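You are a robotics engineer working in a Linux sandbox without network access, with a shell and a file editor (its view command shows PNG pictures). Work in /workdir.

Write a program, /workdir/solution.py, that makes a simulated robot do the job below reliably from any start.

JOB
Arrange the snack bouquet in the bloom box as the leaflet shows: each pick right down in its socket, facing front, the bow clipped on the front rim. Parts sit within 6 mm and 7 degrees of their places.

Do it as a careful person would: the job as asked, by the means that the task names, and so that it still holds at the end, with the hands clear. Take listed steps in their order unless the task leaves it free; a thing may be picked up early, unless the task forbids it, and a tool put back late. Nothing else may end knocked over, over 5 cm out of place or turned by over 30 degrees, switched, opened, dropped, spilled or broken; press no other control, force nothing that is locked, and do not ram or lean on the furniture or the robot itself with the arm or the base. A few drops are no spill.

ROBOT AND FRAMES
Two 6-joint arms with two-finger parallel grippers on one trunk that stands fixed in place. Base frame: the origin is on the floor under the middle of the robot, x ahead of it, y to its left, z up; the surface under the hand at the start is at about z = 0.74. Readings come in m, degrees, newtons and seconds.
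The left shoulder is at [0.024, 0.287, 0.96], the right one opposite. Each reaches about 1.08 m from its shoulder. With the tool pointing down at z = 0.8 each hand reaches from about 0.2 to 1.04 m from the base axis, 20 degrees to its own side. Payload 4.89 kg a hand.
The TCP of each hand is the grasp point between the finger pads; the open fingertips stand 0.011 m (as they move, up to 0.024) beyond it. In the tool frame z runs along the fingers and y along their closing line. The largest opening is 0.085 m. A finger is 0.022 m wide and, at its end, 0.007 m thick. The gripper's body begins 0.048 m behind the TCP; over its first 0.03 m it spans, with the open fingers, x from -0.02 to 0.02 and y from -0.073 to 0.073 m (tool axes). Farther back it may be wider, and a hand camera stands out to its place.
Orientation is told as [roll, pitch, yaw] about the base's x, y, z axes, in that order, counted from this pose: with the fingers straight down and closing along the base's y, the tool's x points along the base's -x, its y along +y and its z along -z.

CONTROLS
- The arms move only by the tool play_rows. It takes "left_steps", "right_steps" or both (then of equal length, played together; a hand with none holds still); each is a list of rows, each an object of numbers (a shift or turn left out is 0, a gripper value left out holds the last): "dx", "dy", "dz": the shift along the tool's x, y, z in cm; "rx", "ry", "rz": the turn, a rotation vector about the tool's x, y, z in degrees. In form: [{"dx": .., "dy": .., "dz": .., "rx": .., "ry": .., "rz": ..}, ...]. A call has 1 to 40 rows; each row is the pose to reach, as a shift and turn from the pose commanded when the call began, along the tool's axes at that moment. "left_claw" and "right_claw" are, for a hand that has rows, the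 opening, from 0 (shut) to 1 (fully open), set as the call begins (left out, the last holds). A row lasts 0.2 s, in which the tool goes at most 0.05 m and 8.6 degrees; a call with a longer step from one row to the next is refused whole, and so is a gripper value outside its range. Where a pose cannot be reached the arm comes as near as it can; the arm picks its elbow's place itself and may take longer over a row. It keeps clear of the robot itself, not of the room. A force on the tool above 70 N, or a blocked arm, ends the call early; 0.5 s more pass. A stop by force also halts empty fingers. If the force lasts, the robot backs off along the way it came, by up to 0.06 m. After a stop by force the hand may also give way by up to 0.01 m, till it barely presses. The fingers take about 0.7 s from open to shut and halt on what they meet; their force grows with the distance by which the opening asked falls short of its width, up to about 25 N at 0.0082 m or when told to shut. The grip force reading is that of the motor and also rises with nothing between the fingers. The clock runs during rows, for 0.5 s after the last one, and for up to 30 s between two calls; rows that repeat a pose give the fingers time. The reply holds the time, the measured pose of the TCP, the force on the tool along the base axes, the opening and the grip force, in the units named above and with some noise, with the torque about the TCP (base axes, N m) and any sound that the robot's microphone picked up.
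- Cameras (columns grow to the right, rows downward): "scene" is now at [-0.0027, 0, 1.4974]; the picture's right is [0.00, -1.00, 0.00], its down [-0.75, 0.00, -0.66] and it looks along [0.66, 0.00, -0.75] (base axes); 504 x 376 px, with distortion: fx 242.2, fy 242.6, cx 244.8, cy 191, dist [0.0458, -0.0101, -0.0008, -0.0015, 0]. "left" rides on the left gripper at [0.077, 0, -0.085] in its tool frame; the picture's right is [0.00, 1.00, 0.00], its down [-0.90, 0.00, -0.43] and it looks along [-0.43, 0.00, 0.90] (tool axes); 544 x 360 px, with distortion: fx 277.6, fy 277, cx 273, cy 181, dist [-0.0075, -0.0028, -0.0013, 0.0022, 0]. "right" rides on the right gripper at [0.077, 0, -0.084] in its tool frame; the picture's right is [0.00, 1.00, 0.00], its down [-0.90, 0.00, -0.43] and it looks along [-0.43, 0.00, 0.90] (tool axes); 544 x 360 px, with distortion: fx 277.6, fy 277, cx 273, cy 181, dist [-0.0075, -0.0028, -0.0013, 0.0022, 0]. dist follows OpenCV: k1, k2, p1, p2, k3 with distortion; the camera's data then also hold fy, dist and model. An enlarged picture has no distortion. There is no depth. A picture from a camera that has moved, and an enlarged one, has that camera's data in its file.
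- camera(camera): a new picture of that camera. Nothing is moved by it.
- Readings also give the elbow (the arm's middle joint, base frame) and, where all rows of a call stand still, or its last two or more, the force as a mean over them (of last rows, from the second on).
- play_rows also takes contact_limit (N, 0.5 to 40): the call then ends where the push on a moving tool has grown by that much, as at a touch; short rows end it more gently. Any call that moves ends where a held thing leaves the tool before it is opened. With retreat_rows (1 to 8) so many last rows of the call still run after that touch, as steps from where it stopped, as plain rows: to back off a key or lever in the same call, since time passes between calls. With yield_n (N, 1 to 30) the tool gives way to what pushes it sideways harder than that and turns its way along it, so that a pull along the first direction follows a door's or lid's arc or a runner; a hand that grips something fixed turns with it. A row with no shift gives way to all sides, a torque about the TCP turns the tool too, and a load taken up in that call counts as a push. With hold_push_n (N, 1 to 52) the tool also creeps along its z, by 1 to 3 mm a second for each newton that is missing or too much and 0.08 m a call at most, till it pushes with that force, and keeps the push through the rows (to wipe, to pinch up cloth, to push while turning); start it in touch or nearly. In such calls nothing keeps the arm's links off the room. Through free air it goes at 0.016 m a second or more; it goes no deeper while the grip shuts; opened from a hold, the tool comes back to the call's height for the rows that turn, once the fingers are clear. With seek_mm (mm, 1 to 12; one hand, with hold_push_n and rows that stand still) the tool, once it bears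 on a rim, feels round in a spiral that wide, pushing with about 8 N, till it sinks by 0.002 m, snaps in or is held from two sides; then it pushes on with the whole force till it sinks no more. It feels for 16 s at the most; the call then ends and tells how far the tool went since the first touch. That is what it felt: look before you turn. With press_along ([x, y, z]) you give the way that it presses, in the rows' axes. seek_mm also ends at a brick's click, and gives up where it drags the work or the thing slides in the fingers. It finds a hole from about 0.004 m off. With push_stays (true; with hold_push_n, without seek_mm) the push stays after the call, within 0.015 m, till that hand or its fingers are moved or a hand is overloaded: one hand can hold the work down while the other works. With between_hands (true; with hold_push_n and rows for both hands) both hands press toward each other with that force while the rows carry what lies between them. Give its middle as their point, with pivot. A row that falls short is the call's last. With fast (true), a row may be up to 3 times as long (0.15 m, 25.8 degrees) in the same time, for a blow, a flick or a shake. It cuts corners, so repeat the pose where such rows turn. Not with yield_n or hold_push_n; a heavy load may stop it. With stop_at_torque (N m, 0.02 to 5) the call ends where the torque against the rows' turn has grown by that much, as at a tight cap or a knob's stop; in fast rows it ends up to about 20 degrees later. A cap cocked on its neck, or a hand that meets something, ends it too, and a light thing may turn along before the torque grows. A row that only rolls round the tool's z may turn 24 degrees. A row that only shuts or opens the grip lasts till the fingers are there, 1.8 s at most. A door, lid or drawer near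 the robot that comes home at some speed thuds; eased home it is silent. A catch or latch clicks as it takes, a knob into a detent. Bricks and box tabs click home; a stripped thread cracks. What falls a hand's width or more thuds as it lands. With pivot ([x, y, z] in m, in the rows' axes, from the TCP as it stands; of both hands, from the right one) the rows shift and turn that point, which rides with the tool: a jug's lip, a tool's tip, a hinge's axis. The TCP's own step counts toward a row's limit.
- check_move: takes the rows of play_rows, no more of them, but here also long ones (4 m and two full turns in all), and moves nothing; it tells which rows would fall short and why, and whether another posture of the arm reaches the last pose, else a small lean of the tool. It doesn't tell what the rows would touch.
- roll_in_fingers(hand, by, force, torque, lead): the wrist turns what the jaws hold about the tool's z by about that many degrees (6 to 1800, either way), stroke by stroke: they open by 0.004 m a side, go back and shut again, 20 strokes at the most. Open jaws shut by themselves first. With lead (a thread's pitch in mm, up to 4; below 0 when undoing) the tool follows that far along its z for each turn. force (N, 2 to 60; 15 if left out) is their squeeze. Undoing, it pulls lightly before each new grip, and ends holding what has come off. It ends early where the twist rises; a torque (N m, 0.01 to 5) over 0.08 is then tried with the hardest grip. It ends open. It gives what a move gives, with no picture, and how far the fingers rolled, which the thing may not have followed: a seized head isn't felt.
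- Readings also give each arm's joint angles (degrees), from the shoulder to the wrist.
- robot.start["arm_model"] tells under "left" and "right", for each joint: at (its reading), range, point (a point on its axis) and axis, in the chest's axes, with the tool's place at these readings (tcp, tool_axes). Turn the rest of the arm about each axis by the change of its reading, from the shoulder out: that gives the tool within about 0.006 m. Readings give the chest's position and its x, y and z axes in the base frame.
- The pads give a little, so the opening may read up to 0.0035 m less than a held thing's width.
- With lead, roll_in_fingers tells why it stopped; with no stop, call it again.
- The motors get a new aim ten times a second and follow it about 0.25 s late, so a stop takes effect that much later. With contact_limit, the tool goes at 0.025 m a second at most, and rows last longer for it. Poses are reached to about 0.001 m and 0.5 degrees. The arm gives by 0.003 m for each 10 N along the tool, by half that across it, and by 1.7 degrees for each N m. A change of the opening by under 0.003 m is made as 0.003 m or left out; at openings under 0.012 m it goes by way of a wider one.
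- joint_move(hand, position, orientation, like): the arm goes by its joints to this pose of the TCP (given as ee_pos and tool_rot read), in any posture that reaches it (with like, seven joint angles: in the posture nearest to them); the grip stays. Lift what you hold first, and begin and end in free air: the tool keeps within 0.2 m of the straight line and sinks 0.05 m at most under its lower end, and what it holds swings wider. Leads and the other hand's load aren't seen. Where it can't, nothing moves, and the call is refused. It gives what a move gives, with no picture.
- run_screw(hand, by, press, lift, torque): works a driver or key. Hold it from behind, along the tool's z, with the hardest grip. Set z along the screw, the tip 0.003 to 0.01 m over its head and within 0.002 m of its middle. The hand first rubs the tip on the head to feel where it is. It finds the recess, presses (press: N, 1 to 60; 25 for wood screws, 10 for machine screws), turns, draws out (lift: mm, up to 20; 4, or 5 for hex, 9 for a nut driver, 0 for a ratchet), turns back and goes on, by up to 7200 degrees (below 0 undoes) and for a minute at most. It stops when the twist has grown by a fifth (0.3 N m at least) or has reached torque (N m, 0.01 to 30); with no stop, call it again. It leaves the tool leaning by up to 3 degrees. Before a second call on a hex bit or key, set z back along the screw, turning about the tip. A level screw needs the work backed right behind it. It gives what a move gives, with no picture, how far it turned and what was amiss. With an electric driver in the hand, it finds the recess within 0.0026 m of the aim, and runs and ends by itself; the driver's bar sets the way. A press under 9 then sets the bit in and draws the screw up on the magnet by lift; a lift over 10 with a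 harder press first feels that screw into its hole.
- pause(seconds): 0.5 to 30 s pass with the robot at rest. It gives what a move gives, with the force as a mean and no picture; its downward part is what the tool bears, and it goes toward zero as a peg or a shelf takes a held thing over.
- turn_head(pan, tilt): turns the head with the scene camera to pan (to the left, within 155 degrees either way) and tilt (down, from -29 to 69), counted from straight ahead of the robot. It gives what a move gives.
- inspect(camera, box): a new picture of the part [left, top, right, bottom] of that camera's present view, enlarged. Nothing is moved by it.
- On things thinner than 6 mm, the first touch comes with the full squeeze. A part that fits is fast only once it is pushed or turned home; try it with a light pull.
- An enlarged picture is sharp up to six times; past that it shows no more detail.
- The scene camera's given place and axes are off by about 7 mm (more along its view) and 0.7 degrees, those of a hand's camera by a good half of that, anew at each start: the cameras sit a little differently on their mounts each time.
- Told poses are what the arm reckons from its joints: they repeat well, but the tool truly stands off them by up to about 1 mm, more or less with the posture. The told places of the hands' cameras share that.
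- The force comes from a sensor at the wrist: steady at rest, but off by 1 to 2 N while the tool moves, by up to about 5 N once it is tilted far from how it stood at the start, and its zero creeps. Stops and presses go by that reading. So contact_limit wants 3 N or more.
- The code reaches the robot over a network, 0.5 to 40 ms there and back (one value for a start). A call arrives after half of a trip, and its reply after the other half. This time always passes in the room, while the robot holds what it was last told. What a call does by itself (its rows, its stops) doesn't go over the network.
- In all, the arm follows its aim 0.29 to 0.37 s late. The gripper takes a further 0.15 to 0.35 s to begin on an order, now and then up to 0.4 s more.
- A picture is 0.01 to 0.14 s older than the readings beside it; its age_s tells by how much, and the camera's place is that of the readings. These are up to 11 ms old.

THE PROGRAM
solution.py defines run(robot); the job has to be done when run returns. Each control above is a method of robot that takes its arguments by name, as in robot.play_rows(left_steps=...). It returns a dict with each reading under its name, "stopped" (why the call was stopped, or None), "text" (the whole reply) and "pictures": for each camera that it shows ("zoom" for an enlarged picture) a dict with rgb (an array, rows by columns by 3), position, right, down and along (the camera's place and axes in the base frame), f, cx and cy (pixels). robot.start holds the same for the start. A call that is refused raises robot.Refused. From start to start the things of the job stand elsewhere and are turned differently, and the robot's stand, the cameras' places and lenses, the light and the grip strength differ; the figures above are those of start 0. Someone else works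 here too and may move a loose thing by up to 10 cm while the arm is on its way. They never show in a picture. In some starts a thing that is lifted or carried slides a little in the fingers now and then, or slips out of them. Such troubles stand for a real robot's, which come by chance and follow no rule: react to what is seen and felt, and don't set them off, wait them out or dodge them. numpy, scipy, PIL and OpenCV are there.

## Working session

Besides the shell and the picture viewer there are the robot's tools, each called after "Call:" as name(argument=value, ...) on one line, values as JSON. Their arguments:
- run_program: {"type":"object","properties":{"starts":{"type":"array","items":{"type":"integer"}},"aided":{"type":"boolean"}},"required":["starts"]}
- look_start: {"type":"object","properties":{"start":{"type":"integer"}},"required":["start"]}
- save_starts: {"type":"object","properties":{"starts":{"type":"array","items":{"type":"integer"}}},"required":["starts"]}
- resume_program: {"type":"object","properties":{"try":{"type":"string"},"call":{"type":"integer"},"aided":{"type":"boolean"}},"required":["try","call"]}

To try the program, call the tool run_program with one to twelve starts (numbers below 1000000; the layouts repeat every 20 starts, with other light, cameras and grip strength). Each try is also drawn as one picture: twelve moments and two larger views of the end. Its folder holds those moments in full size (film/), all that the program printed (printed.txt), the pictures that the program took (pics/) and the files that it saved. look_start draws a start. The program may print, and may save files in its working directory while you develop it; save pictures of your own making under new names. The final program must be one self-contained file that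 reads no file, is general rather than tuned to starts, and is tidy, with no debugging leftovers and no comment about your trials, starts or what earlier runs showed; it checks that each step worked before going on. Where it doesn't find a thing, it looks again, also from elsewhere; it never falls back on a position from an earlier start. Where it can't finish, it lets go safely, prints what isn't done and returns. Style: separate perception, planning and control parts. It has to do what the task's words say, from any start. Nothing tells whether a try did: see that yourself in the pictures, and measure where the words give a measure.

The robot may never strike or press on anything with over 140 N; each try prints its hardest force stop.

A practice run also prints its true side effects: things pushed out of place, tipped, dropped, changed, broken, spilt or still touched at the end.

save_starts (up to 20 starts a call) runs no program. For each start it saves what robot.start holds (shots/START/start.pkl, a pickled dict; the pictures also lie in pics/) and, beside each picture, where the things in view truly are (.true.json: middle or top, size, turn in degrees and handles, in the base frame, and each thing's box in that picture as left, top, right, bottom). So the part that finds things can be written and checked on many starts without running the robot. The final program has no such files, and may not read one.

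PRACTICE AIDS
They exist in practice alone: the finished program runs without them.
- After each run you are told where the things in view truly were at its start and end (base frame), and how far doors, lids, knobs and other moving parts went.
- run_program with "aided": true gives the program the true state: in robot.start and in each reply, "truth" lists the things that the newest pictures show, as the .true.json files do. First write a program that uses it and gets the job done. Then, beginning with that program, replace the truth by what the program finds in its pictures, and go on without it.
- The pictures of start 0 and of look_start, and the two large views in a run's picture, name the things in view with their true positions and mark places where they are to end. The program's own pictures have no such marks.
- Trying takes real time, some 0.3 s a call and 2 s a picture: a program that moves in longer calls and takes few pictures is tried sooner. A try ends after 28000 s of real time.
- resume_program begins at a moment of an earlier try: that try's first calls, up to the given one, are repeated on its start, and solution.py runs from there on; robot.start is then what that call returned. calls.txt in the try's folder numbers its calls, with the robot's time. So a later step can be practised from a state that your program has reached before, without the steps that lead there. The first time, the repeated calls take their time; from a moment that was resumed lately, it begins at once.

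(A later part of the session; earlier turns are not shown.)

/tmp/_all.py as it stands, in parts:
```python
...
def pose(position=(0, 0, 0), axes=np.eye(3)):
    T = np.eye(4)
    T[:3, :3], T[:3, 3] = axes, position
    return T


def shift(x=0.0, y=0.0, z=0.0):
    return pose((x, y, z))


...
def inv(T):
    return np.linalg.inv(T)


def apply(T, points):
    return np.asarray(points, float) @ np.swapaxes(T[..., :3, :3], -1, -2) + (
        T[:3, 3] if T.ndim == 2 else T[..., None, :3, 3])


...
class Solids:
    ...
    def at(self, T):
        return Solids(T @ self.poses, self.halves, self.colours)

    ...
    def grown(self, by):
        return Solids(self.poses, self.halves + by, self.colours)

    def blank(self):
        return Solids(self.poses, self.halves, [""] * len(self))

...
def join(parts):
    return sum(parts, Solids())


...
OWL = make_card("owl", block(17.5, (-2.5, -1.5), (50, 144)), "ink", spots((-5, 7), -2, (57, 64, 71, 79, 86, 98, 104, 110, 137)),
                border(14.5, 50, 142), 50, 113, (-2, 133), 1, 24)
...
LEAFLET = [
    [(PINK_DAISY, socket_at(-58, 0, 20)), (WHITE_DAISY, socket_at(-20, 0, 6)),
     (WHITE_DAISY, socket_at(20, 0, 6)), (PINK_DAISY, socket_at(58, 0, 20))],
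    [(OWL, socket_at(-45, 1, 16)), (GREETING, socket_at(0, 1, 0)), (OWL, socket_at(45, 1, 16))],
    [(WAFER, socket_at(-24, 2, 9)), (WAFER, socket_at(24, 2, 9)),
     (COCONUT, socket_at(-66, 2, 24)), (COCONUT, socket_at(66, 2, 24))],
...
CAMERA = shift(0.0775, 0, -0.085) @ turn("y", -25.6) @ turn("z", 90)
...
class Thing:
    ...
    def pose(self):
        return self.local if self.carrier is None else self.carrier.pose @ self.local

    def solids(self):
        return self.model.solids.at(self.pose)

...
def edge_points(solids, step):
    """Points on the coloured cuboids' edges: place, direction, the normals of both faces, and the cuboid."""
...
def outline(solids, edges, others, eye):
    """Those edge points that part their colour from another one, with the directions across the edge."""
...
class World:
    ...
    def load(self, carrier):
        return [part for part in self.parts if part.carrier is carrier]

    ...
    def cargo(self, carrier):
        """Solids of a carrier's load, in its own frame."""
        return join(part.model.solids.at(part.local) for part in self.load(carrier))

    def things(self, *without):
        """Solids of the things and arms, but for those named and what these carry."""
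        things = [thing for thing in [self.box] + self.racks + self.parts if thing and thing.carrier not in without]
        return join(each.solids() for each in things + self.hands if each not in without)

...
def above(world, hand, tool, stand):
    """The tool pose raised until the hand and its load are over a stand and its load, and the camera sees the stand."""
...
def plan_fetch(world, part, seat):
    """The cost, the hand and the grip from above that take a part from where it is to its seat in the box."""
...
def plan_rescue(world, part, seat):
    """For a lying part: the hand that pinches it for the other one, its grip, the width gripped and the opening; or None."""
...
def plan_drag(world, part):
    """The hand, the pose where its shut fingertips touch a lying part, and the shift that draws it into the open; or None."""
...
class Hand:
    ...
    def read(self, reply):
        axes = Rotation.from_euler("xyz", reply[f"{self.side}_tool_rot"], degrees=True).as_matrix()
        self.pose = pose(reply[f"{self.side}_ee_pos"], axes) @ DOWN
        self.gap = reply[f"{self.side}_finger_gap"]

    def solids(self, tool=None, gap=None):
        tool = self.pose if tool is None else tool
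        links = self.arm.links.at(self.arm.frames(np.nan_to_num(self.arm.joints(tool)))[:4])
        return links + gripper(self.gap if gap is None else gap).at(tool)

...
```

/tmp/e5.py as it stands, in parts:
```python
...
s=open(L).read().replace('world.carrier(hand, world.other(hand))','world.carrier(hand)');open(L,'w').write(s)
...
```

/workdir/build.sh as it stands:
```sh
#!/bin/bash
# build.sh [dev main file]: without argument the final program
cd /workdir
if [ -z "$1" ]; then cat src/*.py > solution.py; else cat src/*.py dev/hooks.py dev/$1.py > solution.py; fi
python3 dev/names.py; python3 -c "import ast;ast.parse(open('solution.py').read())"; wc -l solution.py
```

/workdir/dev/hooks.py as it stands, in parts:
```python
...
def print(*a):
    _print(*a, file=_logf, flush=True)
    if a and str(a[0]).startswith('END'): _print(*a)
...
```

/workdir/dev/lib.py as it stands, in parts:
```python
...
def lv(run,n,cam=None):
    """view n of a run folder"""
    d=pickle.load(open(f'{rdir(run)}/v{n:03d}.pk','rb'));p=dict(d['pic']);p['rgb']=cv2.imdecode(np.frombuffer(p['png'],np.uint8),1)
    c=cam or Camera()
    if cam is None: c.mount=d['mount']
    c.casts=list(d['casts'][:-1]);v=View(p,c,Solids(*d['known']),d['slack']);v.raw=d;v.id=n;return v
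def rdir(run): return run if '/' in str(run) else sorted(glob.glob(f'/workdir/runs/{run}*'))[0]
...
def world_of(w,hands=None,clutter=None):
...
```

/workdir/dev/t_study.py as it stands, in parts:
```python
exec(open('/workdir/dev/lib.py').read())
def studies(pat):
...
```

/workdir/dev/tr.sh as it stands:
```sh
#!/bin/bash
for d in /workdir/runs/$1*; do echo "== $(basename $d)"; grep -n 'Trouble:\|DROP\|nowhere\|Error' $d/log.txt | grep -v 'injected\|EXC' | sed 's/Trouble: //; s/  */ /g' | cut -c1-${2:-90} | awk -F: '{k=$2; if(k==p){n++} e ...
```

```bash
cd /workdir && cat > /tmp/t.py <<'E'
exec(open('/workdir/dev/lib.py').read())
def at_view(r,n):
    v=lv(r,n);e=pickle.load(open(rdir(r)+'/end.pk','rb'));return v,world_of(v.raw['world'],v.raw['hands'],e['clutter'])
for r,n in (('025_start4',248),('025_start7',358),('025_start18',225)):
    v,W=at_view(r,n);h=[h for h in W.hands if h.side==v.raw['cam']][0]
    st=min([W.box]+W.racks,key=lambda s:np.linalg.norm((s.pose-h.pose)[:2,3]));L=W.load(h)
    if L:
        p=L[0];st=W.box;seats=[s for step in LEAFLET for k,s in step if k is p.model and not any(q.home and q.local is s for q in W.parts)]
        T=W.box.pose@seats[0]@p.model.way_in[0]@inv(p.local)
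    else: T=shift(z=-.1)@h.pose
    t=time.time();A=above(W,h,T,st)
    def vis(X):
        h.pose=X;known=W.things(st,*W.hands)+join(k.solids() for k in W.hands)+W.cargo(h).at(X).grown(.003);S=st.model.solids+W.cargo(st).grown(.002).blank();cam=inv(st.pose)@X@CAMERA
        P,_,_=outline(S,edge_points(S,.003),known.at(inv(st.pose)),cam[:3,3]);l=apply(inv(cam),P);return (abs(l[:,:2])<l[:,2:]*(.95,.62)).all(1).sum()
    X=h.pose;print(r,st.model.name,[p.model.name for p in L],'old',vis(X),'new',vis(A),(A-T)[:3,3],'%.1fs'%(time.time()-t))
v,W=at_view('025_start4',173);p=[p for p in W.parts if not p.carrier and p.model is OWL][0];seat=LEAFLET[1][0][1]
t=time.time();print(plan_fetch(W,p,seat)[0],plan_rescue(W,p,seat) is not None);d=plan_drag(W,p);print(d and (d[0].side,d[1][:3,2:].T,d[2]),time.time()-t)
p.local=pose(d[2])@p.local;print(plan_rescue(W,p,seat) is not None)
E
python3 /tmp/t.py; (timeout 500 python3 dev/t_study.py 0 2 '025*' > /tmp/s0.txt 2>&1 &); timeout 500 python3 dev/t_study.py 1 2 '025*' > /tmp/s1.txt 2>&1; sleep 5; cat /tmp/s0.txt /tmp/s1.txt | sort -n | cut -c1-130
```

```text
025_start4 bloom box ['bow'] old 45 new 174 [0.   0.   0.23] 0.1s
025_start7 bloom box ['coconut'] old 31 new 79 [-0.08  0.08  0.16] 0.1s
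025_start18 bloom box ['money'] old 0 new 57 [-0.08 -0.12  0.13] 0.1s
inf True
('left', array([[ 0.37,  0.21, -0.91],
       [ 0.71, -0.08,  0.78]]), array([-0.08,  0.02,  0.  ])) 2.671891450881958
True
/workdir/runs/025_start7 164 none
t2 112 r pink da z748 tilt 90 | s [-1. -1. -0.] 91 | f [-3. -2.  3.] 93 sh 0.79 up-0.9 vt [20, 20, 20] 4.6
t2 144 r owl z742 tilt 90 | s [-1. -0.  2.] 90 | f [-0. -1.  4.] 89 sh 0.88 up-1.0 vt [18, 21, 21] 8.0
t2 176 l coconut z761 tilt 100 | s [-0.  0.  1.] 100 | f [ 1. -0.  0.] 101 sh 0.76 up-1.0 vt [51, 21, 20] where it lies.
t2 185 l coconut z761 tilt 100 | s [ 0. -0.  1.] 100 | f [-0.  0. -1.] 100 sh 0.85 up-1.0 vt [50, 21, 20] 8.0
t2 208 l money z773 tilt 105 | s [-0. -0.  1.] 105 | f [-1. -1.  2.] 105 sh 0.96 up-1.0 vt [21, 21, 21] 8.0
t2 230 l money z750 tilt 90 | s [ 0. -0. -0.] 89 | f [-0. -1.  2.] 90 sh 0.98 up-1.0 vt [21, 21, 21] 8.4
t2 40 r white d z748 tilt 90 | s [-2. -1. -1.] 89 | f [-2.  1.  3.] 90 sh 0.82 up-0.9 vt [20, 20, 20] 4.6
t2 62 r white d z762 tilt 90 | s [-1. -3.  0.] 99 | f [-1. -4.  2.] 98 sh 0.73 up-0.9 vt [20, 20, 20] 4.6
t2 77 r pink da z762 tilt 90 | s [-1.  1. -0.] 93 | f [-1.  2.  2.] 92 sh 0.77 up-1.0 vt [20, 20, 20] 4.6
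t4 167 r owl z749 tilt 85 | s [-1.  2.  1.] 81 | f [-0.  0.  0.] 84 sh 0.96 up1.0 vt [17, 20, 21] where it lies.
t4 170 r owl z749 tilt 85 | s [-1.  2.  2.] 83 | f [-0. -0.  1.] 85 sh 0.96 up1.0 vt [17, 20, 20] where it lies.
t4 173 r owl z749 tilt 85 | s [-1.  2.  1.] 82 | f [-0. -0.  0.] 84 sh 0.91 up1.0 vt [17, 20, 20] where it lies.
t4 176 r owl z749 tilt 85 | s [-1.  2.  1.] 81 | f [-0. -0.  0.] 84 sh 0.92 up1.0 vt [18, 20, 20] where it lies.
t4 50 r white d z748 tilt 90 | s [ 1. -1.  1.] 87 | f [-1. -2.  1.] 90 sh 0.98 up1.0 vt [19, 19, 19] 3.6
t4 63 l white d z748 tilt 90 | s [-1.  3.  0.] 89 | f [-0.  1.  6.] 90 sh 0.78 up-1.0 vt [20, 20, 20] 0.0
t4 67 l white d z748 tilt 90 | s [-1.  3.  1.] 90 | f [-1.  2.  6.] 90 sh 0.79 up-1.0 vt [20, 20, 20] 0.0
t4 71 l white d z748 tilt 90 | s [-1.  3.  0.] 89 | f [-1.  1.  6.] 90 sh 0.77 up-1.0 vt [20, 20, 20] 0.0
t4 94 r pink da z762 tilt 90 | s [-1.  0. -2.] 90 | f [-2. -0.  6.] 87 sh 0.79 up-1.0 vt [19, 19, 19] 3.6
t6 146 r coconut z747 tilt 90 | s [-2. -0.  3.] 91 | f [-0. -0. -0.] 91 sh 0.97 up-1.0 vt [19, 19, 19] 37.6
t6 149 r coconut z747 tilt 90 | s [-2. -1.  2.] 89 | f [-0. -0. -2.] 91 sh 0.98 up-1.0 vt [19, 19, 19] 37.6
t6 50 r pink da z749 tilt 91 | s [-1.  3.  2.] 92 | f [-1.  3.  7.] 91 sh 0.77 up-1.0 vt [19, 19, 19] 3.2
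t6 60 r pink da z748 tilt 90 | s [-1. -1.  4.] 88 | f [ 0. -0.  1.] 90 sh 1.00 up1.0 vt [19, 19, 19] 4.10
t6 73 r pink da z748 tilt 90 | s [-0. -1.  2.] 89 | f [-2.  0. -0.] 90 sh 0.99 up1.0 vt [19, 19, 19] 4.10
t6 86 r pink da z748 tilt 90 | s [-1.  1.  3.] 86 | f [-0.  1.  1.] 90 sh 0.99 up1.0 vt [19, 19, 19] 4.10
t7 104 r owl z824 tilt 13 | s [-1.  4.  1.] 14 | f [-0. -0.  4.] 13 sh 0.90 up-0.2 vt [20, 20, 21] 4.3
t7 131 r greetin z810 tilt 87 | s [  -8. -747.   67.] 139 | f [ -10. -745.   66.] 145 sh 0.59 up-0.6 vt [20, 20, 20]  where it lay
t7 149 r greetin z810 tilt 87 | s [  -6. -748.   64.] 140 | f [  -8. -747.   62.] 145 sh 0.46 up-0.6 vt [20, 20, 19]  where it lay
t7 161 r greetin z810 tilt 87 | s [  -5. -747.   62.] 139 | f [  -5. -746.   61.] 143 sh 0.43 up-0.6 vt [20, 20, 20]  where it lay
t7 31 r pink da z762 tilt 90 | s [1. 1. 1.] 89 | f [-1.  2.  3.] 90 sh 0.79 up-0.9 vt [35, 20, 20] where it lies.
t7 36 r pink da z762 tilt 90 | s [ 1. -0. -0.] 89 | f [ 1. -2.  4.] 88 sh 0.87 up-0.9 vt [20, 20, 20] 4.0
t7 59 r white d z762 tilt 90 | s [ 2. -0.  0.] 97 | f [ 2. -0.  3.] 88 sh 0.84 up-0.9 vt [20, 20, 19] 4.0
t7 74 r pink da z748 tilt 90 | s [1. 1. 2.] 91 | f [0. 0. 1.] 90 sh 0.99 up1.0 vt [19, 19, 20] 4.0
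t7 81 l pink da z749 tilt 90 | s [-0. -0.  2.] 91 | f [-0.  0.  1.] 90 sh 0.95 up0.9 vt [19, 19, 19] 2.9
10 111 r owl z742 tilt 90 | s [-0.  1.  2.] 91 | f [0. 1. 5.] 90 sh 0.91 up-1.0 vt [18, 20, 20] 0.0
10 115 r owl z742 tilt 90 | s [0. 0. 1.] 89 | f [ 1. -1.  6.] 90 sh 0.97 up-1.0 vt [17, 20, 20] 0.0
10 119 r owl z742 tilt 90 | s [0. 0. 1.] 90 | f [ 1. -1.  5.] 90 sh 0.94 up-1.0 vt [18, 19, 21] 0.0
10 123 r owl z742 tilt 90 | s [0. 0. 0.] 89 | f [ 1. -1.  5.] 90 sh 0.97 up-1.0 vt [18, 20, 21] 0.0
10 42 r white d z748 tilt 90 | s [-1. -2.  1.] 96 | f [-1. -2.  3.] 94 sh 0.74 up-1.0 vt [19, 19, 19] 4.0
10 63 r pink da z762 tilt 90 | s [ 1.  0. -1.] 94 | f [ 2. -2.  2.] 94 sh 0.82 up-1.0 vt [19, 19, 19] 4.0
10 76 r pink da z748 tilt 90 | s [0. 0. 1.] 95 | f [-0. -1.  3.] 91 sh 0.80 up-1.0 vt [19, 20, 19] 4.0
12 116 l coconut z761 tilt 90 | s [ 0.  1. -2.] 88 | f [-0.  1. -2.] 90 sh 0.95 up-1.0 vt [19, 19, 19] 37.8
12 55 r pink da z748 tilt 90 | s [-1.  2. -2.] 91 | f [-2.  2.  3.] 89 sh 0.84 up-1.0 vt [19, 19, 19] 3.5
13 33 r pink da z748 tilt 90 | s [ 0. -1.  2.] 90 | f [-1. -0.  1.] 90 sh 1.00 up1.0 vt [20, 20, 19] 3.8
13 60 r pink da z748 tilt 90 | s [-0. -1. -0.] 90 | f [ 2. -1.  3.] 89 sh 0.82 up-0.9 vt [20, 20, 20] 3.8
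13 70 r pink da z749 tilt 90 | s [ 0. -1. -0.] 85 | f [-0.  0.  0.] 90 sh 0.99 up0.9 vt [20, 19, 19] 4.6
17 79 r owl z786 tilt 68 | s [ 6.  0. -0.] 67 | f [ 8. -1. -2.] 69 sh 0.82 up-0.9 vt [20, 18, 19] 8.0
17 92 r owl z742 tilt 90 | s [-1. -1. -1.] 92 | f [ 1. -1.  0.] 90 sh 0.97 up0.9 vt [21, 19, 19] where it lies.
17 95 r owl z742 tilt 90 | s [-1. -1.  2.] 93 | f [ 1. -1.  1.] 90 sh 0.98 up0.9 vt [20, 21, 19] where it lies.
17 98 r owl z742 tilt 90 | s [-1. -1. -0.] 93 | f [ 1. -1.  1.] 90 sh 0.98 up1.0 vt [20, 21, 19] where it lies.
18 130 l wafer z765 tilt 90 | s [ 3. -2.  6.] 85 | f [0. 1. 3.] 88 sh 0.95 up0.6 vt [20, 20, 20] 11.7
18 171 r wafer z747 tilt 90 | s [ 1. -1. -1.] 92 | f [ 0. -2.  1.] 90 sh 0.87 up-1.0 vt [20, 20, 20] 64.4
18 211 l money z766 tilt 78 | s [-1. -1.  1.] 77 | f [0. 0. 3.] 78 sh 0.94 up-0.9 vt [20, 20, 20]  to the money.
18 219 l money z771 tilt 76 | s [1. 1. 2.] 75 | f [1. 1. 3.] 76 sh 0.97 up-0.9 vt [20, 21, 20] 1.2
18 233 l money z765 tilt 79 | s [ 1.  1. -0.] 80 | f [1. 1. 3.] 79 sh 0.95 up-0.8 vt [20, 20, 20] 0.0
18 241 l money z764 tilt 79 | s [2. 1. 1.] 80 | f [1. 0. 3.] 79 sh 0.90 up-0.8 vt [20, 20, 20] 0.0
18 37 r white d z748 tilt 90 | s [ 0. -1. -0.] 94 | f [-0. -2.  3.] 90 sh 0.80 up-1.0 vt [20, 20, 20] 3.5
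18 56 r white d z748 tilt 90 | s [3. 4. 0.] 91 | f [3. 1. 4.] 90 sh 0.81 up-0.9 vt [20, 20, 20] 3.5
18 64 r white d z748 tilt 90 | s [ 1. -1. -0.] 94 | f [ 1. -1.  5.] 88 sh 0.84 up-1.0 vt [20, 20, 20] 0.0
18 68 r white d z748 tilt 90 | s [-1.  2.  0.] 90 | f [-1. -0.  4.] 89 sh 0.85 up-1.0 vt [20, 20, 20] 0.0
19 115 l coconut z761 tilt 90 | s [ 2. -0.  1.] 91 | f [ 1. -1.  2.] 89 sh 0.98 up1.0 vt [20, 20, 20] 8.0
19 43 l white d z748 tilt 90 | s [-2.  1. -0.] 94 | f [-3.  1.  3.] 91 sh 0.76 up-0.9 vt [20, 20, 20] 4.0
```

```bash
cd /workdir && ./build.sh main_stress && rm -rf dev/src_run026 && cp -r src dev/src_run026
```

```text
2156 solution.py
```

Call:
run_program(starts=[33,24,47,49,54,56,40,43,28,51], aided=true)

```text
start 33: the program ran to its end; ended at 2063 s after 798 calls; force stops 0; side effects: none; picture: runs/026_start33/film.png
truly, at the start (base frame, m): bloom box middle [0.644, -0.098, 0.774], turned 107.0 degrees; pink daisy pick middle [0.62, -0.41, 0.748], turned -9.0 degrees; white daisy pick middle [0.704, -0.304, 0.801], turned -85.0 degrees; white daisy pick middle [0.712, -0.399, 0.801], turned -85.0 degrees; pink daisy pick middle [0.764, -0.298, 0.801], turned -85.0 degrees; owl pick middle [0.829, -0.293, 0.828], turned -85.0 degrees; greeting pick middle [0.778, -0.394, 0.823], turned -85.0 degrees; owl pick middle [0.837, -0.389, 0.828], turned -85.0 degrees; coconut pick middle [0.516, 0.195, 0.837], turned -85.0 degrees; wafer pick middle [0.576, 0.201, 0.848], turned -85.0 degrees; wafer pick middle [0.584, 0.105, 0.848], turned -85.0 degrees; coconut pick middle [0.525, 0.1, 0.837], turned -85.0 degrees; money pick middle [0.64, 0.206, 0.874], turned -85.0 degrees; money pick middle [0.648, 0.111, 0.874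], turned -85.0 degrees; money pick middle [0.699, 0.212, 0.874], turned -85.0 degrees; clip-on bow middle [0.646, -0.308, 0.786], turned -85.0 degrees
truly, at the end (base frame, m): bloom box middle [0.644, -0.097, 0.774], turned 107.0 degrees; pink daisy pick middle [0.667, -0.014, 0.821], turned 107.0 degrees; white daisy pick middle [0.694, -0.108, 0.823], turned 108.0 degrees; white daisy pick middle [0.681, -0.06, 0.823], turned 109.0 degrees; pink daisy pick middle [0.709, -0.155, 0.821], turned 107.0 degrees; owl pick middle [0.639, -0.031, 0.847], turned 106.0 degrees; greeting pick middle [0.657, -0.094, 0.845], turned 106.0 degrees; owl pick middle [0.676, -0.156, 0.847], turned 104.0 degrees; coconut pick middle [0.608, -0.004, 0.852], turned 107.0 degrees; wafer pick middle [0.626, -0.062, 0.869], turned 105.0 degrees; wafer pick middle [0.648, -0.137, 0.869], turned 107.0 degrees; coconut pick middle [0.665, -0.195, 0.852], turned 107.0 degrees; money pick middle [0.608, -0.108, 0.896], turned 106.0 degrees; money pick middle [0.63, -0.188, 0.89], turned 107.0 degrees; money pick middle [0.584, -0.029, 0.89], turned 107.0 degrees; clip-on bow middle [0.703, -0.081, 0.794], turned 106.0 degrees
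END [] cpu 73

start 24: the program ran to its end; ended at 2785 s after 1081 calls; force stops 0; side effects: none; picture: runs/026_start24/film.png
truly, at the start (base frame, m): bloom box middle [0.746, 0.079, 0.774], turned -84.0 degrees; pink daisy pick middle [0.608, -0.233, 0.801], turned -90.0 degrees; white daisy pick middle [0.668, -0.137, 0.801], turned -90.0 degrees; white daisy pick middle [0.668, -0.233, 0.801], turned -90.0 degrees; pink daisy pick middle [0.717, -0.159, 0.762], turned -146.0 degrees; owl pick middle [0.794, -0.138, 0.828], turned -90.0 degrees; greeting pick middle [0.734, -0.234, 0.823], turned -90.0 degrees; owl pick middle [0.793, -0.234, 0.828], turned -90.0 degrees; coconut pick middle [0.546, 0.381, 0.837], turned -96.0 degrees; wafer pick middle [0.605, 0.375, 0.848], turned -96.0 degrees; wafer pick middle [0.596, 0.28, 0.848], turned -96.0 degrees; coconut pick middle [0.537, 0.286, 0.837], turned -96.0 degrees; money pick middle [0.669, 0.369, 0.874], turned -96.0 degrees; money pick middle [0.66, 0.273, 0.874], turned -96.0 degrees; money pick middle [0.729, 0.363, 0.874], turned -96.0 degrees; clip-on bow middle [0.609, -0.137, 0.786], turned -90.0 degrees
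truly, at the end (base frame, m): bloom box middle [0.746, 0.078, 0.774], turned -84.0 degrees; pink daisy pick middle [0.708, 0.001, 0.821], turned -85.0 degrees; white daisy pick middle [0.698, 0.099, 0.823], turned -87.0 degrees; white daisy pick middle [0.703, 0.05, 0.823], turned -87.0 degrees; pink daisy pick middle [0.693, 0.147, 0.821], turned -83.0 degrees; owl pick middle [0.739, 0.013, 0.848], turned -84.0 degrees; greeting pick middle [0.732, 0.077, 0.845], turned -85.0 degrees; owl pick middle [0.726, 0.142, 0.847], turned -83.0 degrees; coconut pick middle [0.743, 0.178, 0.852], turned -86.0 degrees; wafer pick middle [0.749, 0.118, 0.869], turned -84.0 degrees; wafer pick middle [0.757, 0.04, 0.87], turned -84.0 degrees; coconut pick middle [0.763, -0.02, 0.852], turned -84.0 degrees; money pick middle [0.776, 0.163, 0.891], turned -85.0 degrees; money pick middle [0.784, 0.082, 0.896], turned -84.0 degrees; money pick middle [0.792, -0.001, 0.89], turned -85.0 degrees; clip-on bow middle [0.685, 0.073, 0.795], turned -84.0 degrees
END [] cpu 131

start 47: the program ran to its end; ended at 2149 s after 853 calls; force stops 0; side effects: none; picture: runs/026_start47/film.png
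truly, at the start (base frame, m): bloom box middle [0.625, 0.085, 0.774], turned -76.0 degrees; pink daisy pick middle [0.458, -0.212, 0.801], turned -104.0 degrees; white daisy pick middle [0.531, -0.135, 0.762], turned 0.0 degrees; white daisy pick middle [0.517, -0.227, 0.801], turned -104.0 degrees; pink daisy pick middle [0.596, -0.138, 0.762], turned 122.0 degrees; owl pick middle [0.662, -0.165, 0.828], turned -104.0 degrees; greeting pick middle [0.58, -0.243, 0.823], turned -104.0 degrees; owl pick middle [0.638, -0.258, 0.828], turned -104.0 degrees; coconut pick middle [0.538, 0.357, 0.837], turned -94.0 degrees; wafer pick middle [0.597, 0.352, 0.848], turned -94.0 degrees; wafer pick middle [0.59, 0.257, 0.848], turned -94.0 degrees; coconut pick middle [0.53, 0.261, 0.837], turned -94.0 degrees; money pick middle [0.661, 0.347, 0.874], turned -94.0 degrees; money pick middle [0.654, 0.252, 0.874], turned -94.0 degrees; money pick middle [0.721, 0.343, 0.874], turned -94.0 degrees; clip-on bow middle [0.483, -0.12, 0.786], turned -104.0 degrees
truly, at the end (base frame, m): bloom box middle [0.63, 0.086, 0.774], turned -76.0 degrees; pink daisy pick middle [0.567, 0.145, 0.821], turned -73.0 degrees; white daisy pick middle [0.592, 0.051, 0.823], turned -76.0 degrees; white daisy pick middle [0.58, 0.098, 0.823], turned -73.0 degrees; pink daisy pick middle [0.604, 0.003, 0.821], turned -77.0 degrees; owl pick middle [0.633, 0.02, 0.847], turned -74.0 degrees; greeting pick middle [0.617, 0.082, 0.845], turned -75.0 degrees; owl pick middle [0.6, 0.145, 0.848], turned -75.0 degrees; coconut pick middle [0.613, 0.184, 0.852], turned -73.0 degrees; wafer pick middle [0.628, 0.125, 0.87], turned -77.0 degrees; wafer pick middle [0.648, 0.051, 0.87], turned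 -77.0 degrees; coconut pick middle [0.662, -0.008, 0.852], turned -77.0 degrees; money pick middle [0.668, 0.096, 0.896], turned -76.0 degrees; money pick middle [0.647, 0.176, 0.89], turned -76.0 degrees; money pick middle [0.688, 0.016, 0.89], turned -76.0 degrees; clip-on bow middle [0.57, 0.071, 0.795], turned -75.0 degrees
END [] cpu 88

start 49: the program ran to its end; ended at 2032 s after 821 calls; force stops 0; side effects: none; picture: runs/026_start49/film.png
truly, at the start (base frame, m): bloom box middle [0.692, -0.078, 0.774], turned -137.0 degrees; pink daisy pick middle [0.529, -0.372, 0.762], turned 102.0 degrees; white daisy pick middle [0.593, -0.303, 0.801], turned -100.0 degrees; white daisy pick middle [0.577, -0.397, 0.801], turned -100.0 degrees; pink daisy pick middle [0.631, -0.316, 0.762], turned 167.0 degrees; owl pick middle [0.717, -0.324, 0.828], turned -100.0 degrees; greeting pick middle [0.641, -0.409, 0.823], turned -100.0 degrees; owl pick middle [0.7, -0.419, 0.828], turned -100.0 degrees; coconut pick middle [0.587, 0.211, 0.754], turned 42.0 degrees; wafer pick middle [0.703, 0.202, 0.848], turned -97.0 degrees; wafer pick middle [0.691, 0.106, 0.848], turned -97.0 degrees; coconut pick middle [0.632, 0.114, 0.837], turned -97.0 degrees; money pick middle [0.766, 0.194, 0.874], turned -97.0 degrees; money pick middle [0.755, 0.099, 0.874], turned -97.0 degrees; money pick middle [0.826, 0.187, 0.874], turned -97.0 degrees; clip-on bow middle [0.536, -0.292, 0.786], turned -100.0 degrees
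truly, at the end (base frame, m): bloom box middle [0.691, -0.079, 0.774], turned -137.0 degrees; pink daisy pick middle [0.713, 0.004, 0.821], turned -133.0 degrees; white daisy pick middle [0.678, -0.029, 0.823], turned -135.0 degrees; white daisy pick middle [0.642, -0.063, 0.823], turned -137.0 degrees; pink daisy pick middle [0.606, -0.097, 0.821], turned -137.0 degrees; owl pick middle [0.634, -0.114, 0.847], turned -136.0 degrees; greeting pick middle [0.682, -0.069, 0.845], turned -137.0 degrees; owl pick middle [0.729, -0.025, 0.847], turned -137.0 degrees; coconut pick middle [0.624, -0.153, 0.852], turned -136.0 degrees; wafer pick middle [0.724, -0.058, 0.869], turned -138.0 degrees; wafer pick middle [0.668, -0.111, 0.869], turned -137.0 degrees; coconut pick middle [0.768, -0.017, 0.852], turned -137.0 degrees; money pick middle [0.717, -0.107, 0.896], turned -137.0 degrees; money pick middle [0.777, -0.051, 0.89], turned -136.0 degrees; money pick middle [0.657, -0.164, 0.89], turned -137.0 degrees; clip-on bow middle [0.651, -0.033, 0.795], turned -136.0 degrees
END [] cpu 81

start 54: the program ran to its end; ended at 2131 s after 831 calls; force stops 0; side effects: none; picture: runs/026_start54/film.png
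truly, at the start (base frame, m): bloom box middle [0.63, 0.051, 0.774], turned 66.0 degrees; pink daisy pick middle [0.612, -0.321, 0.801], turned -90.0 degrees; white daisy pick middle [0.672, -0.225, 0.801], turned -90.0 degrees; white daisy pick middle [0.65, -0.316, 0.762], turned -160.0 degrees; pink daisy pick middle [0.732, -0.225, 0.801], turned -90.0 degrees; owl pick middle [0.798, -0.225, 0.828], turned -90.0 degrees; greeting pick middle [0.738, -0.321, 0.823], turned -90.0 degrees; owl pick middle [0.797, -0.321, 0.828], turned -90.0 degrees; coconut pick middle [0.531, 0.386, 0.747], turned 21.0 degrees; wafer pick middle [0.64, 0.364, 0.848], turned -85.0 degrees; wafer pick middle [0.648, 0.268, 0.848], turned -85.0 degrees; coconut pick middle [0.59, 0.204, 0.747], turned -90.0 degrees; money pick middle [0.703, 0.369, 0.874], turned -85.0 degrees; money pick middle [0.712, 0.273, 0.874], turned -85.0 degrees; money pick middle [0.763, 0.374, 0.874], turned -85.0 degrees; clip-on bow middle [0.613, -0.225, 0.786], turned -90.0 degrees
truly, at the end (base frame, m): bloom box middle [0.627, 0.05, 0.774], turned 65.0 degrees; pink daisy pick middle [0.638, -0.036, 0.821], turned 62.0 degrees; white daisy pick middle [0.658, 0.008, 0.823], turned 65.0 degrees; white daisy pick middle [0.679, 0.054, 0.823], turned 65.0 degrees; pink daisy pick middle [0.699, 0.098, 0.821], turned 66.0 degrees; owl pick middle [0.667, 0.103, 0.847], turned 66.0 degrees; greeting pick middle [0.64, 0.044, 0.845], turned 67.0 degrees; owl pick middle [0.613, -0.015, 0.847], turned 67.0 degrees; coconut pick middle [0.661, 0.144, 0.852], turned 66.0 degrees; wafer pick middle [0.603, 0.018, 0.869], turned 65.0 degrees; wafer pick middle [0.636, 0.089, 0.87], turned 64.0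 degrees; coconut pick middle [0.578, -0.038, 0.852], turned 63.0 degrees; money pick middle [0.557, -0.009, 0.89], turned 65.0 degrees; money pick middle [0.591, 0.066, 0.896], turned 66.0 degrees; money pick middle [0.626, 0.141, 0.89], turned 66.0 degrees; clip-on bow middle [0.684, 0.026, 0.794], turned 67.0 degrees
END [] cpu 75

start 56: the program ran to its end; ended at 3940 s after 1492 calls; force stops 0; side effects: bq bow on the floor; picture: runs/026_start56/film.png
truly, at the start (base frame, m): bloom box middle [0.582, 0.036, 0.774], turned -18.0 degrees; pink daisy pick middle [0.446, -0.289, 0.801], turned -75.0 degrees; white daisy pick middle [0.479, -0.181, 0.801], turned -75.0 degrees; white daisy pick middle [0.504, -0.274, 0.801], turned -75.0 degrees; pink daisy pick middle [0.553, -0.161, 0.771], turned 112.0 degrees; owl pick middle [0.601, -0.148, 0.828], turned -75.0 degrees; greeting pick middle [0.568, -0.256, 0.823], turned -75.0 degrees; owl pick middle [0.626, -0.241, 0.828], turned -75.0 degrees; coconut pick middle [0.591, 0.324, 0.76], turned 133.0 degrees; wafer pick middle [0.576, 0.279, 0.848], turned -82.0 degrees; wafer pick middle [0.59, 0.184, 0.848], turned -82.0 degrees; coconut pick middle [0.531, 0.175, 0.837], turned -82.0 degrees; money pick middle [0.64, 0.288, 0.874], turned -82.0 degrees; money pick middle [0.653, 0.193, 0.874], turned -82.0 degrees; money pick middle [0.699, 0.296, 0.874], turned -82.0 degrees; clip-on bow middle [0.422, -0.196, 0.786], turned -75.0 degrees
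truly, at the end (base frame, m): bloom box middle [0.58, 0.037, 0.774], turned -18.0 degrees; pink daisy pick middle [0.496, 0.016, 0.821], turned -18.0 degrees; white daisy pick middle [0.542, 0.001, 0.823], turned -20.0 degrees; white daisy pick middle [0.59, -0.014, 0.823], turned -14.0 degrees; pink daisy pick middle [0.636, -0.028, 0.821], turned -21.0 degrees; owl pick middle [0.638, 0.005, 0.847], turned -19.0 degrees; greeting pick middle [0.576, 0.024, 0.845], turned -18.0 degrees; owl pick middle [0.514, 0.044, 0.847], turned -18.0 degrees; coconut pick middle [0.677, 0.014, 0.852], turned -17.0 degrees; wafer pick middle [0.545, 0.056, 0.869], turned -18.0 degrees; wafer pick middle [0.829, -0.036, 0.809], turned 77.0 degrees; coconut pick middle [0.488, 0.074, 0.852], turned -17.0 degrees; money pick middle [0.513, 0.098, 0.89], turned -18.0 degrees; money pick middle [0.592, 0.073, 0.896], turned -15.0 degrees; money pick middle [0.67, 0.049, 0.89], turned -18.0 degrees; clip-on bow middle [-0.021, 0.624, 0.01], turned -31.0 degrees
CRASH
END ['wafer', 'bow'] cpu 336

start 40: the program ran to its end; ended at 4988 s after 1841 calls; force stops 0; side effects: none; picture: runs/026_start40/film.png
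truly, at the start (base frame, m): bloom box middle [0.691, -0.006, 0.774], turned 39.0 degrees; pink daisy pick middle [0.834, -0.244, 0.801], turned -31.0 degrees; white daisy pick middle [0.783, -0.143, 0.801], turned -31.0 degrees; white daisy pick middle [0.865, -0.192, 0.801], turned -31.0 degrees; pink daisy pick middle [0.814, -0.092, 0.801], turned -31.0 degrees; owl pick middle [0.848, -0.035, 0.828], turned -31.0 degrees; greeting pick middle [0.899, -0.136, 0.823], turned -31.0 degrees; owl pick middle [0.93, -0.085, 0.828], turned -31.0 degrees; coconut pick middle [0.422, 0.168, 0.837], turned -73.0 degrees; wafer pick middle [0.479, 0.186, 0.848], turned -73.0 degrees; wafer pick middle [0.507, 0.094, 0.848], turned -73.0 degrees; coconut pick middle [0.437, 0.039, 0.763], turned 55.0 degrees; money pick middle [0.54, 0.205, 0.874], turned -73.0 degrees; money pick middle [0.569, 0.113, 0.874], turned -73.0 degrees; money pick middle [0.597, 0.223, 0.874], turned -73.0 degrees; clip-on bow middle [0.752, -0.193, 0.786], turned -31.0 degrees
truly, at the end (base frame, m): bloom box middle [0.686, -0.005, 0.774], turned 39.0 degrees; pink daisy pick middle [0.657, -0.087, 0.821], turned 36.0 degrees; white daisy pick middle [0.695, -0.056, 0.823], turned 39.0 degrees; white daisy pick middle [0.733, -0.025, 0.823], turned 36.0 degrees; pink daisy pick middle [0.787, -0.019, 0.749], turned 129.0 degrees; owl pick middle [0.644, -0.056, 0.847], turned 39.0 degrees; greeting pick middle [0.694, -0.015, 0.845], turned 38.0 degrees; owl pick middle [0.745, 0.025, 0.848], turned 39.0 degrees; coconut pick middle [0.603, -0.061, 0.852], turned 37.0 degrees; wafer pick middle [0.651, -0.023, 0.869], turned 40.0 degrees; wafer pick middle [0.712, 0.025, 0.869],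 turned 39.0 degrees; coconut pick middle [0.759, 0.063, 0.852], turned 39.0 degrees; money pick middle [0.597, -0.026, 0.89], turned 39.0 degrees; money pick middle [0.726, 0.077, 0.89], turned 38.0 degrees; money pick middle [0.662, 0.025, 0.896], turned 38.0 degrees; clip-on bow middle [0.724, -0.053, 0.796], turned 37.0 degrees
CRASH
END ['white daisy', 'white daisy', 'pink daisy'] cpu 453

start 43: the program ran to its end; ended at 3066 s after 1217 calls; force stops 0; side effects: none; picture: runs/026_start43/film.png
truly, at the start (base frame, m): bloom box middle [0.668, -0.049, 0.774], turned -117.0 degrees; pink daisy pick middle [0.584, -0.402, 0.801], turned -98.0 degrees; white daisy pick middle [0.657, -0.315, 0.801], turned -98.0 degrees; white daisy pick middle [0.644, -0.41, 0.801], turned -98.0 degrees; pink daisy pick middle [0.71, -0.335, 0.762], turned -124.0 degrees; owl pick middle [0.782, -0.333, 0.828], turned -98.0 degrees; greeting pick middle [0.709, -0.42, 0.823], turned -98.0 degrees; owl pick middle [0.768, -0.428, 0.828], turned -98.0 degrees; coconut pick middle [0.538, 0.271, 0.757], turned 147.0 degrees; wafer pick middle [0.574, 0.226, 0.848], turned -86.0 degrees; wafer pick middle [0.58, 0.13, 0.848], turned -86.0 degrees; coconut pick middle [0.521, 0.127, 0.837], turned -86.0 degrees; money pick middle [0.638, 0.23, 0.874], turned -86.0 degrees; money pick middle [0.644, 0.135, 0.874], turned -86.0 degrees; money pick middle [0.698, 0.234, 0.874], turned -86.0 degrees; clip-on bow middle [0.599, -0.307, 0.786], turned -98.0 degrees
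truly, at the end (base frame, m): bloom box middle [0.668, -0.05, 0.774], turned -116.0 degrees; pink daisy pick middle [0.66, 0.037, 0.821], turned -116.0 degrees; white daisy pick middle [0.617, -0.052, 0.823], turned -117.0 degrees; white daisy pick middle [0.638, -0.007, 0.823], turned -120.0 degrees; pink daisy pick middle [0.595, -0.096, 0.821], turned -112.0 degrees; owl pick middle [0.628, -0.102, 0.848], turned -118.0 degrees; greeting pick middle [0.656, -0.043, 0.845], turned -116.0 degrees; owl pick middle [0.685, 0.015, 0.848], turned -116.0 degrees; coconut pick middle [0.631, -0.142, 0.852], turned -115.0 degrees; wafer pick middle [0.692, -0.018, 0.869], turned -116.0 degrees; wafer pick middle [0.658, -0.088, 0.87], turned -116.0 degrees; coconut pick middle [0.719, 0.036, 0.852], turned -118.0 degrees; money pick middle [0.738, 0.008, 0.89], turned -116.0 degrees; money pick middle [0.702, -0.067, 0.896], turned -116.0 degrees; money pick middle [0.666, -0.141, 0.89], turned -116.0 degrees; clip-on bow middle [0.614, -0.022, 0.796], turned -118.0 degrees
END [] cpu 144

start 28: the program ran to its end; ended at 2470 s after 1019 calls; force stops 0; side effects: none; picture: runs/026_start28/film.png
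truly, at the start (base frame, m): bloom box middle [0.608, -0.002, 0.774], turned -122.0 degrees; pink daisy pick middle [0.559, -0.348, 0.801], turned -76.0 degrees; white daisy pick middle [0.594, -0.24, 0.801], turned -76.0 degrees; white daisy pick middle [0.617, -0.333, 0.801], turned -76.0 degrees; pink daisy pick middle [0.653, -0.226, 0.801], turned -76.0 degrees; owl pick middle [0.716, -0.21, 0.828], turned -76.0 degrees; greeting pick middle [0.681, -0.317, 0.823], turned -76.0 degrees; owl pick middle [0.739, -0.303, 0.828], turned -76.0 degrees; coconut pick middle [0.484, 0.298, 0.753], turned 58.0 degrees; wafer pick middle [0.61, 0.293, 0.848], turned -74.0 degrees; wafer pick middle [0.637, 0.201, 0.848], turned -74.0 degrees; coconut pick middle [0.58, 0.185, 0.837], turned -74.0 degrees; money pick middle [0.672, 0.311, 0.874], turned -74.0 degrees; money pick middle [0.699, 0.219, 0.874], turned -74.0 degrees; money pick middle [0.73, 0.328, 0.874], turned -74.0 degrees; clip-on bow middle [0.537, -0.254, 0.786], turned -76.0 degrees
truly, at the end (base frame, m): bloom box middle [0.608, -0.003, 0.774], turned -122.0 degrees; pink daisy pick middle [0.609, 0.084, 0.821], turned -125.0 degrees; white daisy pick middle [0.584, 0.043, 0.824], turned -124.0 degrees; white daisy pick middle [0.556, 0.0, 0.824], turned -121.0 degrees; pink daisy pick middle [0.531, -0.04, 0.821], turned -126.0 degrees; owl pick middle [0.562, -0.05, 0.847], turned -122.0 degrees; greeting pick middle [0.597, 0.005, 0.845], turned -122.0 degrees; owl pick middle [0.632, 0.06, 0.847], turned -121.0 degrees; coconut pick middle [0.563, -0.091, 0.852], turned -123.0 degrees; wafer pick middle [0.637, 0.025, 0.869], turned -122.0 degrees; wafer pick middle [0.595, -0.04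, 0.87], turned -123.0 degrees; coconut pick middle [0.668, 0.078, 0.851], turned -123.0 degrees; money pick middle [0.686, 0.046, 0.89], turned -122.0 degrees; money pick middle [0.642, -0.024, 0.896], turned -124.0 degrees; money pick middle [0.598, -0.094, 0.89], turned -124.0 degrees; clip-on bow middle [0.558, 0.032, 0.794], turned -122.0 degrees
END [] cpu 114

start 51: the program ran to its end; ended at 3421 s after 1345 calls; force stops 0; side effects: none; picture: runs/026_start51/film.png
truly, at the start (base frame, m): bloom box middle [0.604, -0.064, 0.774], turned -38.0 degrees; pink daisy pick middle [0.568, -0.462, 0.801], turned -64.0 degrees; white daisy pick middle [0.575, -0.35, 0.771], turned -46.0 degrees; white daisy pick middle [0.622, -0.435, 0.801], turned -64.0 degrees; pink daisy pick middle [0.633, -0.323, 0.801], turned -64.0 degrees; owl pick middle [0.692, -0.293, 0.828], turned -64.0 degrees; greeting pick middle [0.681, -0.406, 0.823], turned -64.0 degrees; owl pick middle [0.734, -0.379, 0.828], turned -64.0 degrees; coconut pick middle [0.573, 0.222, 0.837], turned -99.0 degrees; wafer pick middle [0.631, 0.213, 0.848], turned -99.0 degrees; wafer pick middle [0.617, 0.118, 0.848], turned -99.0 degrees; coconut pick middle [0.558, 0.127, 0.837], turned -99.0 degrees; money pick middle [0.695, 0.203, 0.874], turned -99.0 degrees; money pick middle [0.68, 0.108, 0.874], turned -99.0 degrees; money pick middle [0.754, 0.194, 0.874], turned -99.0 degrees; clip-on bow middle [0.527, -0.376, 0.786], turned -64.0 degrees
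truly, at the end (base frame, m): bloom box middle [0.608, -0.046, 0.774], turned -41.0 degrees; pink daisy pick middle [0.522, -0.032, 0.821], turned -44.0 degrees; white daisy pick middle [0.597, -0.096, 0.824], turned -41.0 degrees; white daisy pick middle [0.56, -0.064, 0.823], turned -40.0 degrees; pink daisy pick middle [0.634, -0.129, 0.821], turned -40.0 degrees; owl pick middle [0.55, -0.014, 0.848], turned -40.0 degrees; greeting pick middle [0.599, -0.056, 0.845], turned -39.0 degrees; owl pick middle [0.648, -0.099, 0.848], turned -40.0 degrees; coconut pick middle [0.537, 0.025, 0.852], turned -42.0 degrees; wafer pick middle [0.583, -0.015, 0.869], turned -44.0 degrees; wafer pick middle [0.642, -0.066, 0.87], turned -41.0 degrees; coconut pick middle [0.688, -0.105, 0.852], turned -41.0 degrees; money pick middle [0.57, 0.037, 0.89], turned -42.0 degrees; money pick middle [0.632, -0.017, 0.896], turned -42.0 degrees; money pick middle [0.695, -0.071, 0.89], turned -41.0 degrees; clip-on bow middle [0.569, -0.094, 0.805], turned -43.0 degrees
END ['bow'] cpu 276
```

```bash
cd /workdir; dev/tr.sh 026 80
```

```text
== 026_start24
25: 156 c70 DROP pink daisy <[ 621. -157. 872.] -91>
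47:no way to pick up the pink daisy where it lies.
56:the fingers did not close on the pink daisy. x3
93:no way to pass the pink daisy from hand to hand. x2
169:the fingers did not close on the pink daisy. x2
186:no way to pass the pink daisy from hand to hand. x2
218:the fingers did not close on the pink daisy. x2
235:no way to pass the pink daisy from hand to hand. x2
267:the fingers did not close on the pink daisy. x2
285:no way to pass the pink daisy from hand to hand. x2
320:the fingers did not close on the pink daisy.
532:the coconut did not go into its seat.
== 026_start28
57: 259 c117 DROP white daisy <[463. -23. 819.] -42>
270:the fingers did not close on the coconut.
436:stopped in row 20 (right hand): the held thing left the tool; the commanded 
455:no way to pick up the bow where it lies. x3
496: 1987 c827 DROP bow <[ 479. 35. 1034.] -123>
551:the bow did not go into its seat.
== 026_start33
28:the fingers did not close on the pink daisy. x3
410: 1781 c697 DROP bow <[ 622. -314. 874.] -79>
== 026_start40
100: 423 c183 DROP pink daisy <[698. -54. 900.] 46>
124:no way to pick up the pink daisy where it lies. x6
322:stopped in row 10 (left hand): the held thing left the tool; the commanded p
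357:stopped in row 9 (right hand): the held thing left the tool; the commanded p
408: 1684 c653 DROP coconut <[516. 139. 919.] -96>
468:the fingers did not close on the coconut.
490:the coconut has slid too far in the fingers.
530: 2232 c871 DROP money <[536. 10. 883.] -37>
607:stopped in row 8 (left hand): the held thing left the tool; the commanded po
705:the right hand did not get where it was sent.
734:no way to pick up the pink daisy where it lies. x4
851:the white daisy is nowhere to be seen x4
931: if LOG['t'] > 3800: raise RuntimeError('time cap')
933:RuntimeError: time cap
945: if LOG['t'] > 3800: raise RuntimeError('time cap')
947:RuntimeError: time cap
962: if LOG['t'] > 3800: raise RuntimeError('time cap')
964:RuntimeError: time cap
982: if LOG['t'] > 3800: raise RuntimeError('time cap')
984:RuntimeError: time cap
== 026_start43
51:stopped in row 7 (right hand): the held thing left the tool; the commanded po
93:stopped in row 10 (right hand): the held thing left the tool; the commanded p
163:the fingers did not close on the pink daisy.
275:the owl did not go into its seat. x2
377:the fingers did not close on the coconut.
395: 1608 c654 DROP coconut <[ 629. 39. 1046.] -118>
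441:the coconut did not go into its seat.
532:the money did not go into its seat.
558: 2361 c948 DROP money <[600. 32. 817.] -95>
650: 2749 c1098 DROP bow <[ 567. -13. 1005.] -107>
673:stopped in row 4 (right hand): the held thing left the tool; the commanded p
== 026_start47
49:the fingers did not close on the white daisy.
79:the fingers did not close on the pink daisy.
177: 818 c320 DROP owl <[512. 91. 878.] -60>
360:the coconut did not go into its seat.
462: 1878 c749 DROP bow <[513. -26. 894.] -100>
== 026_start49
28:the fingers did not close on the pink daisy. x2
286:the fingers did not close on the coconut.
375:the money did not go into its seat.
== 026_start51
49:the fingers did not close on the white daisy.
87: 350 c159 DROP pink daisy <[ 581. -152. 868.] -36>
226: 946 c390 DROP owl <[ 713. -353. 806.] -60>
258: 1113 c447 DROP owl <[ 420. -126. 908.] -23>
398:the coconut did not go into its seat.
448:the money did not go into its seat.
480:no free way for the left hand.
554:stopped in row 15 (right hand): the held thing left the tool; the commanded 
573:the bow is not where it lay.
600:the bow is nowhere to be seen
604:the bloom box is not where it was.
626:the bow is not where it lay.
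639:no way to pick up the bow where it lies.
653:the fingers did not close on the bow.
664:no way to pick up the bow where it lies. x7
742:the fingers did not close on the bow.
752:no way to pick up the bow where it lies. x2
== 026_start54
70:the fingers did not close on the white daisy.
252:the wafer did not go into its seat.
281:the fingers did not close on the coconut. x2
== 026_start56
91:the fingers did not close on the pink daisy.
267:the fingers did not close on the coconut.
377:no way to pick up the wafer where it lies. x2
421: 1930 c759 DROP money <[383. 37. 888.] -150>
544:stopped in row 5 (right hand): the held thing left the tool; the commanded p x2
607:the bow is nowhere to be seen x3
689:no way to pick up the wafer where it lies. x2
740: if LOG['t'] > 3800: raise RuntimeError('time cap')
742:RuntimeError: time cap
754: if LOG['t'] > 3800: raise RuntimeError('time cap')
756:RuntimeError: time cap
771: if LOG['t'] > 3800: raise RuntimeError('time cap')
773:RuntimeError: time cap
791: if LOG['t'] > 3800: raise RuntimeError('time cap')
793:RuntimeError: time cap
```

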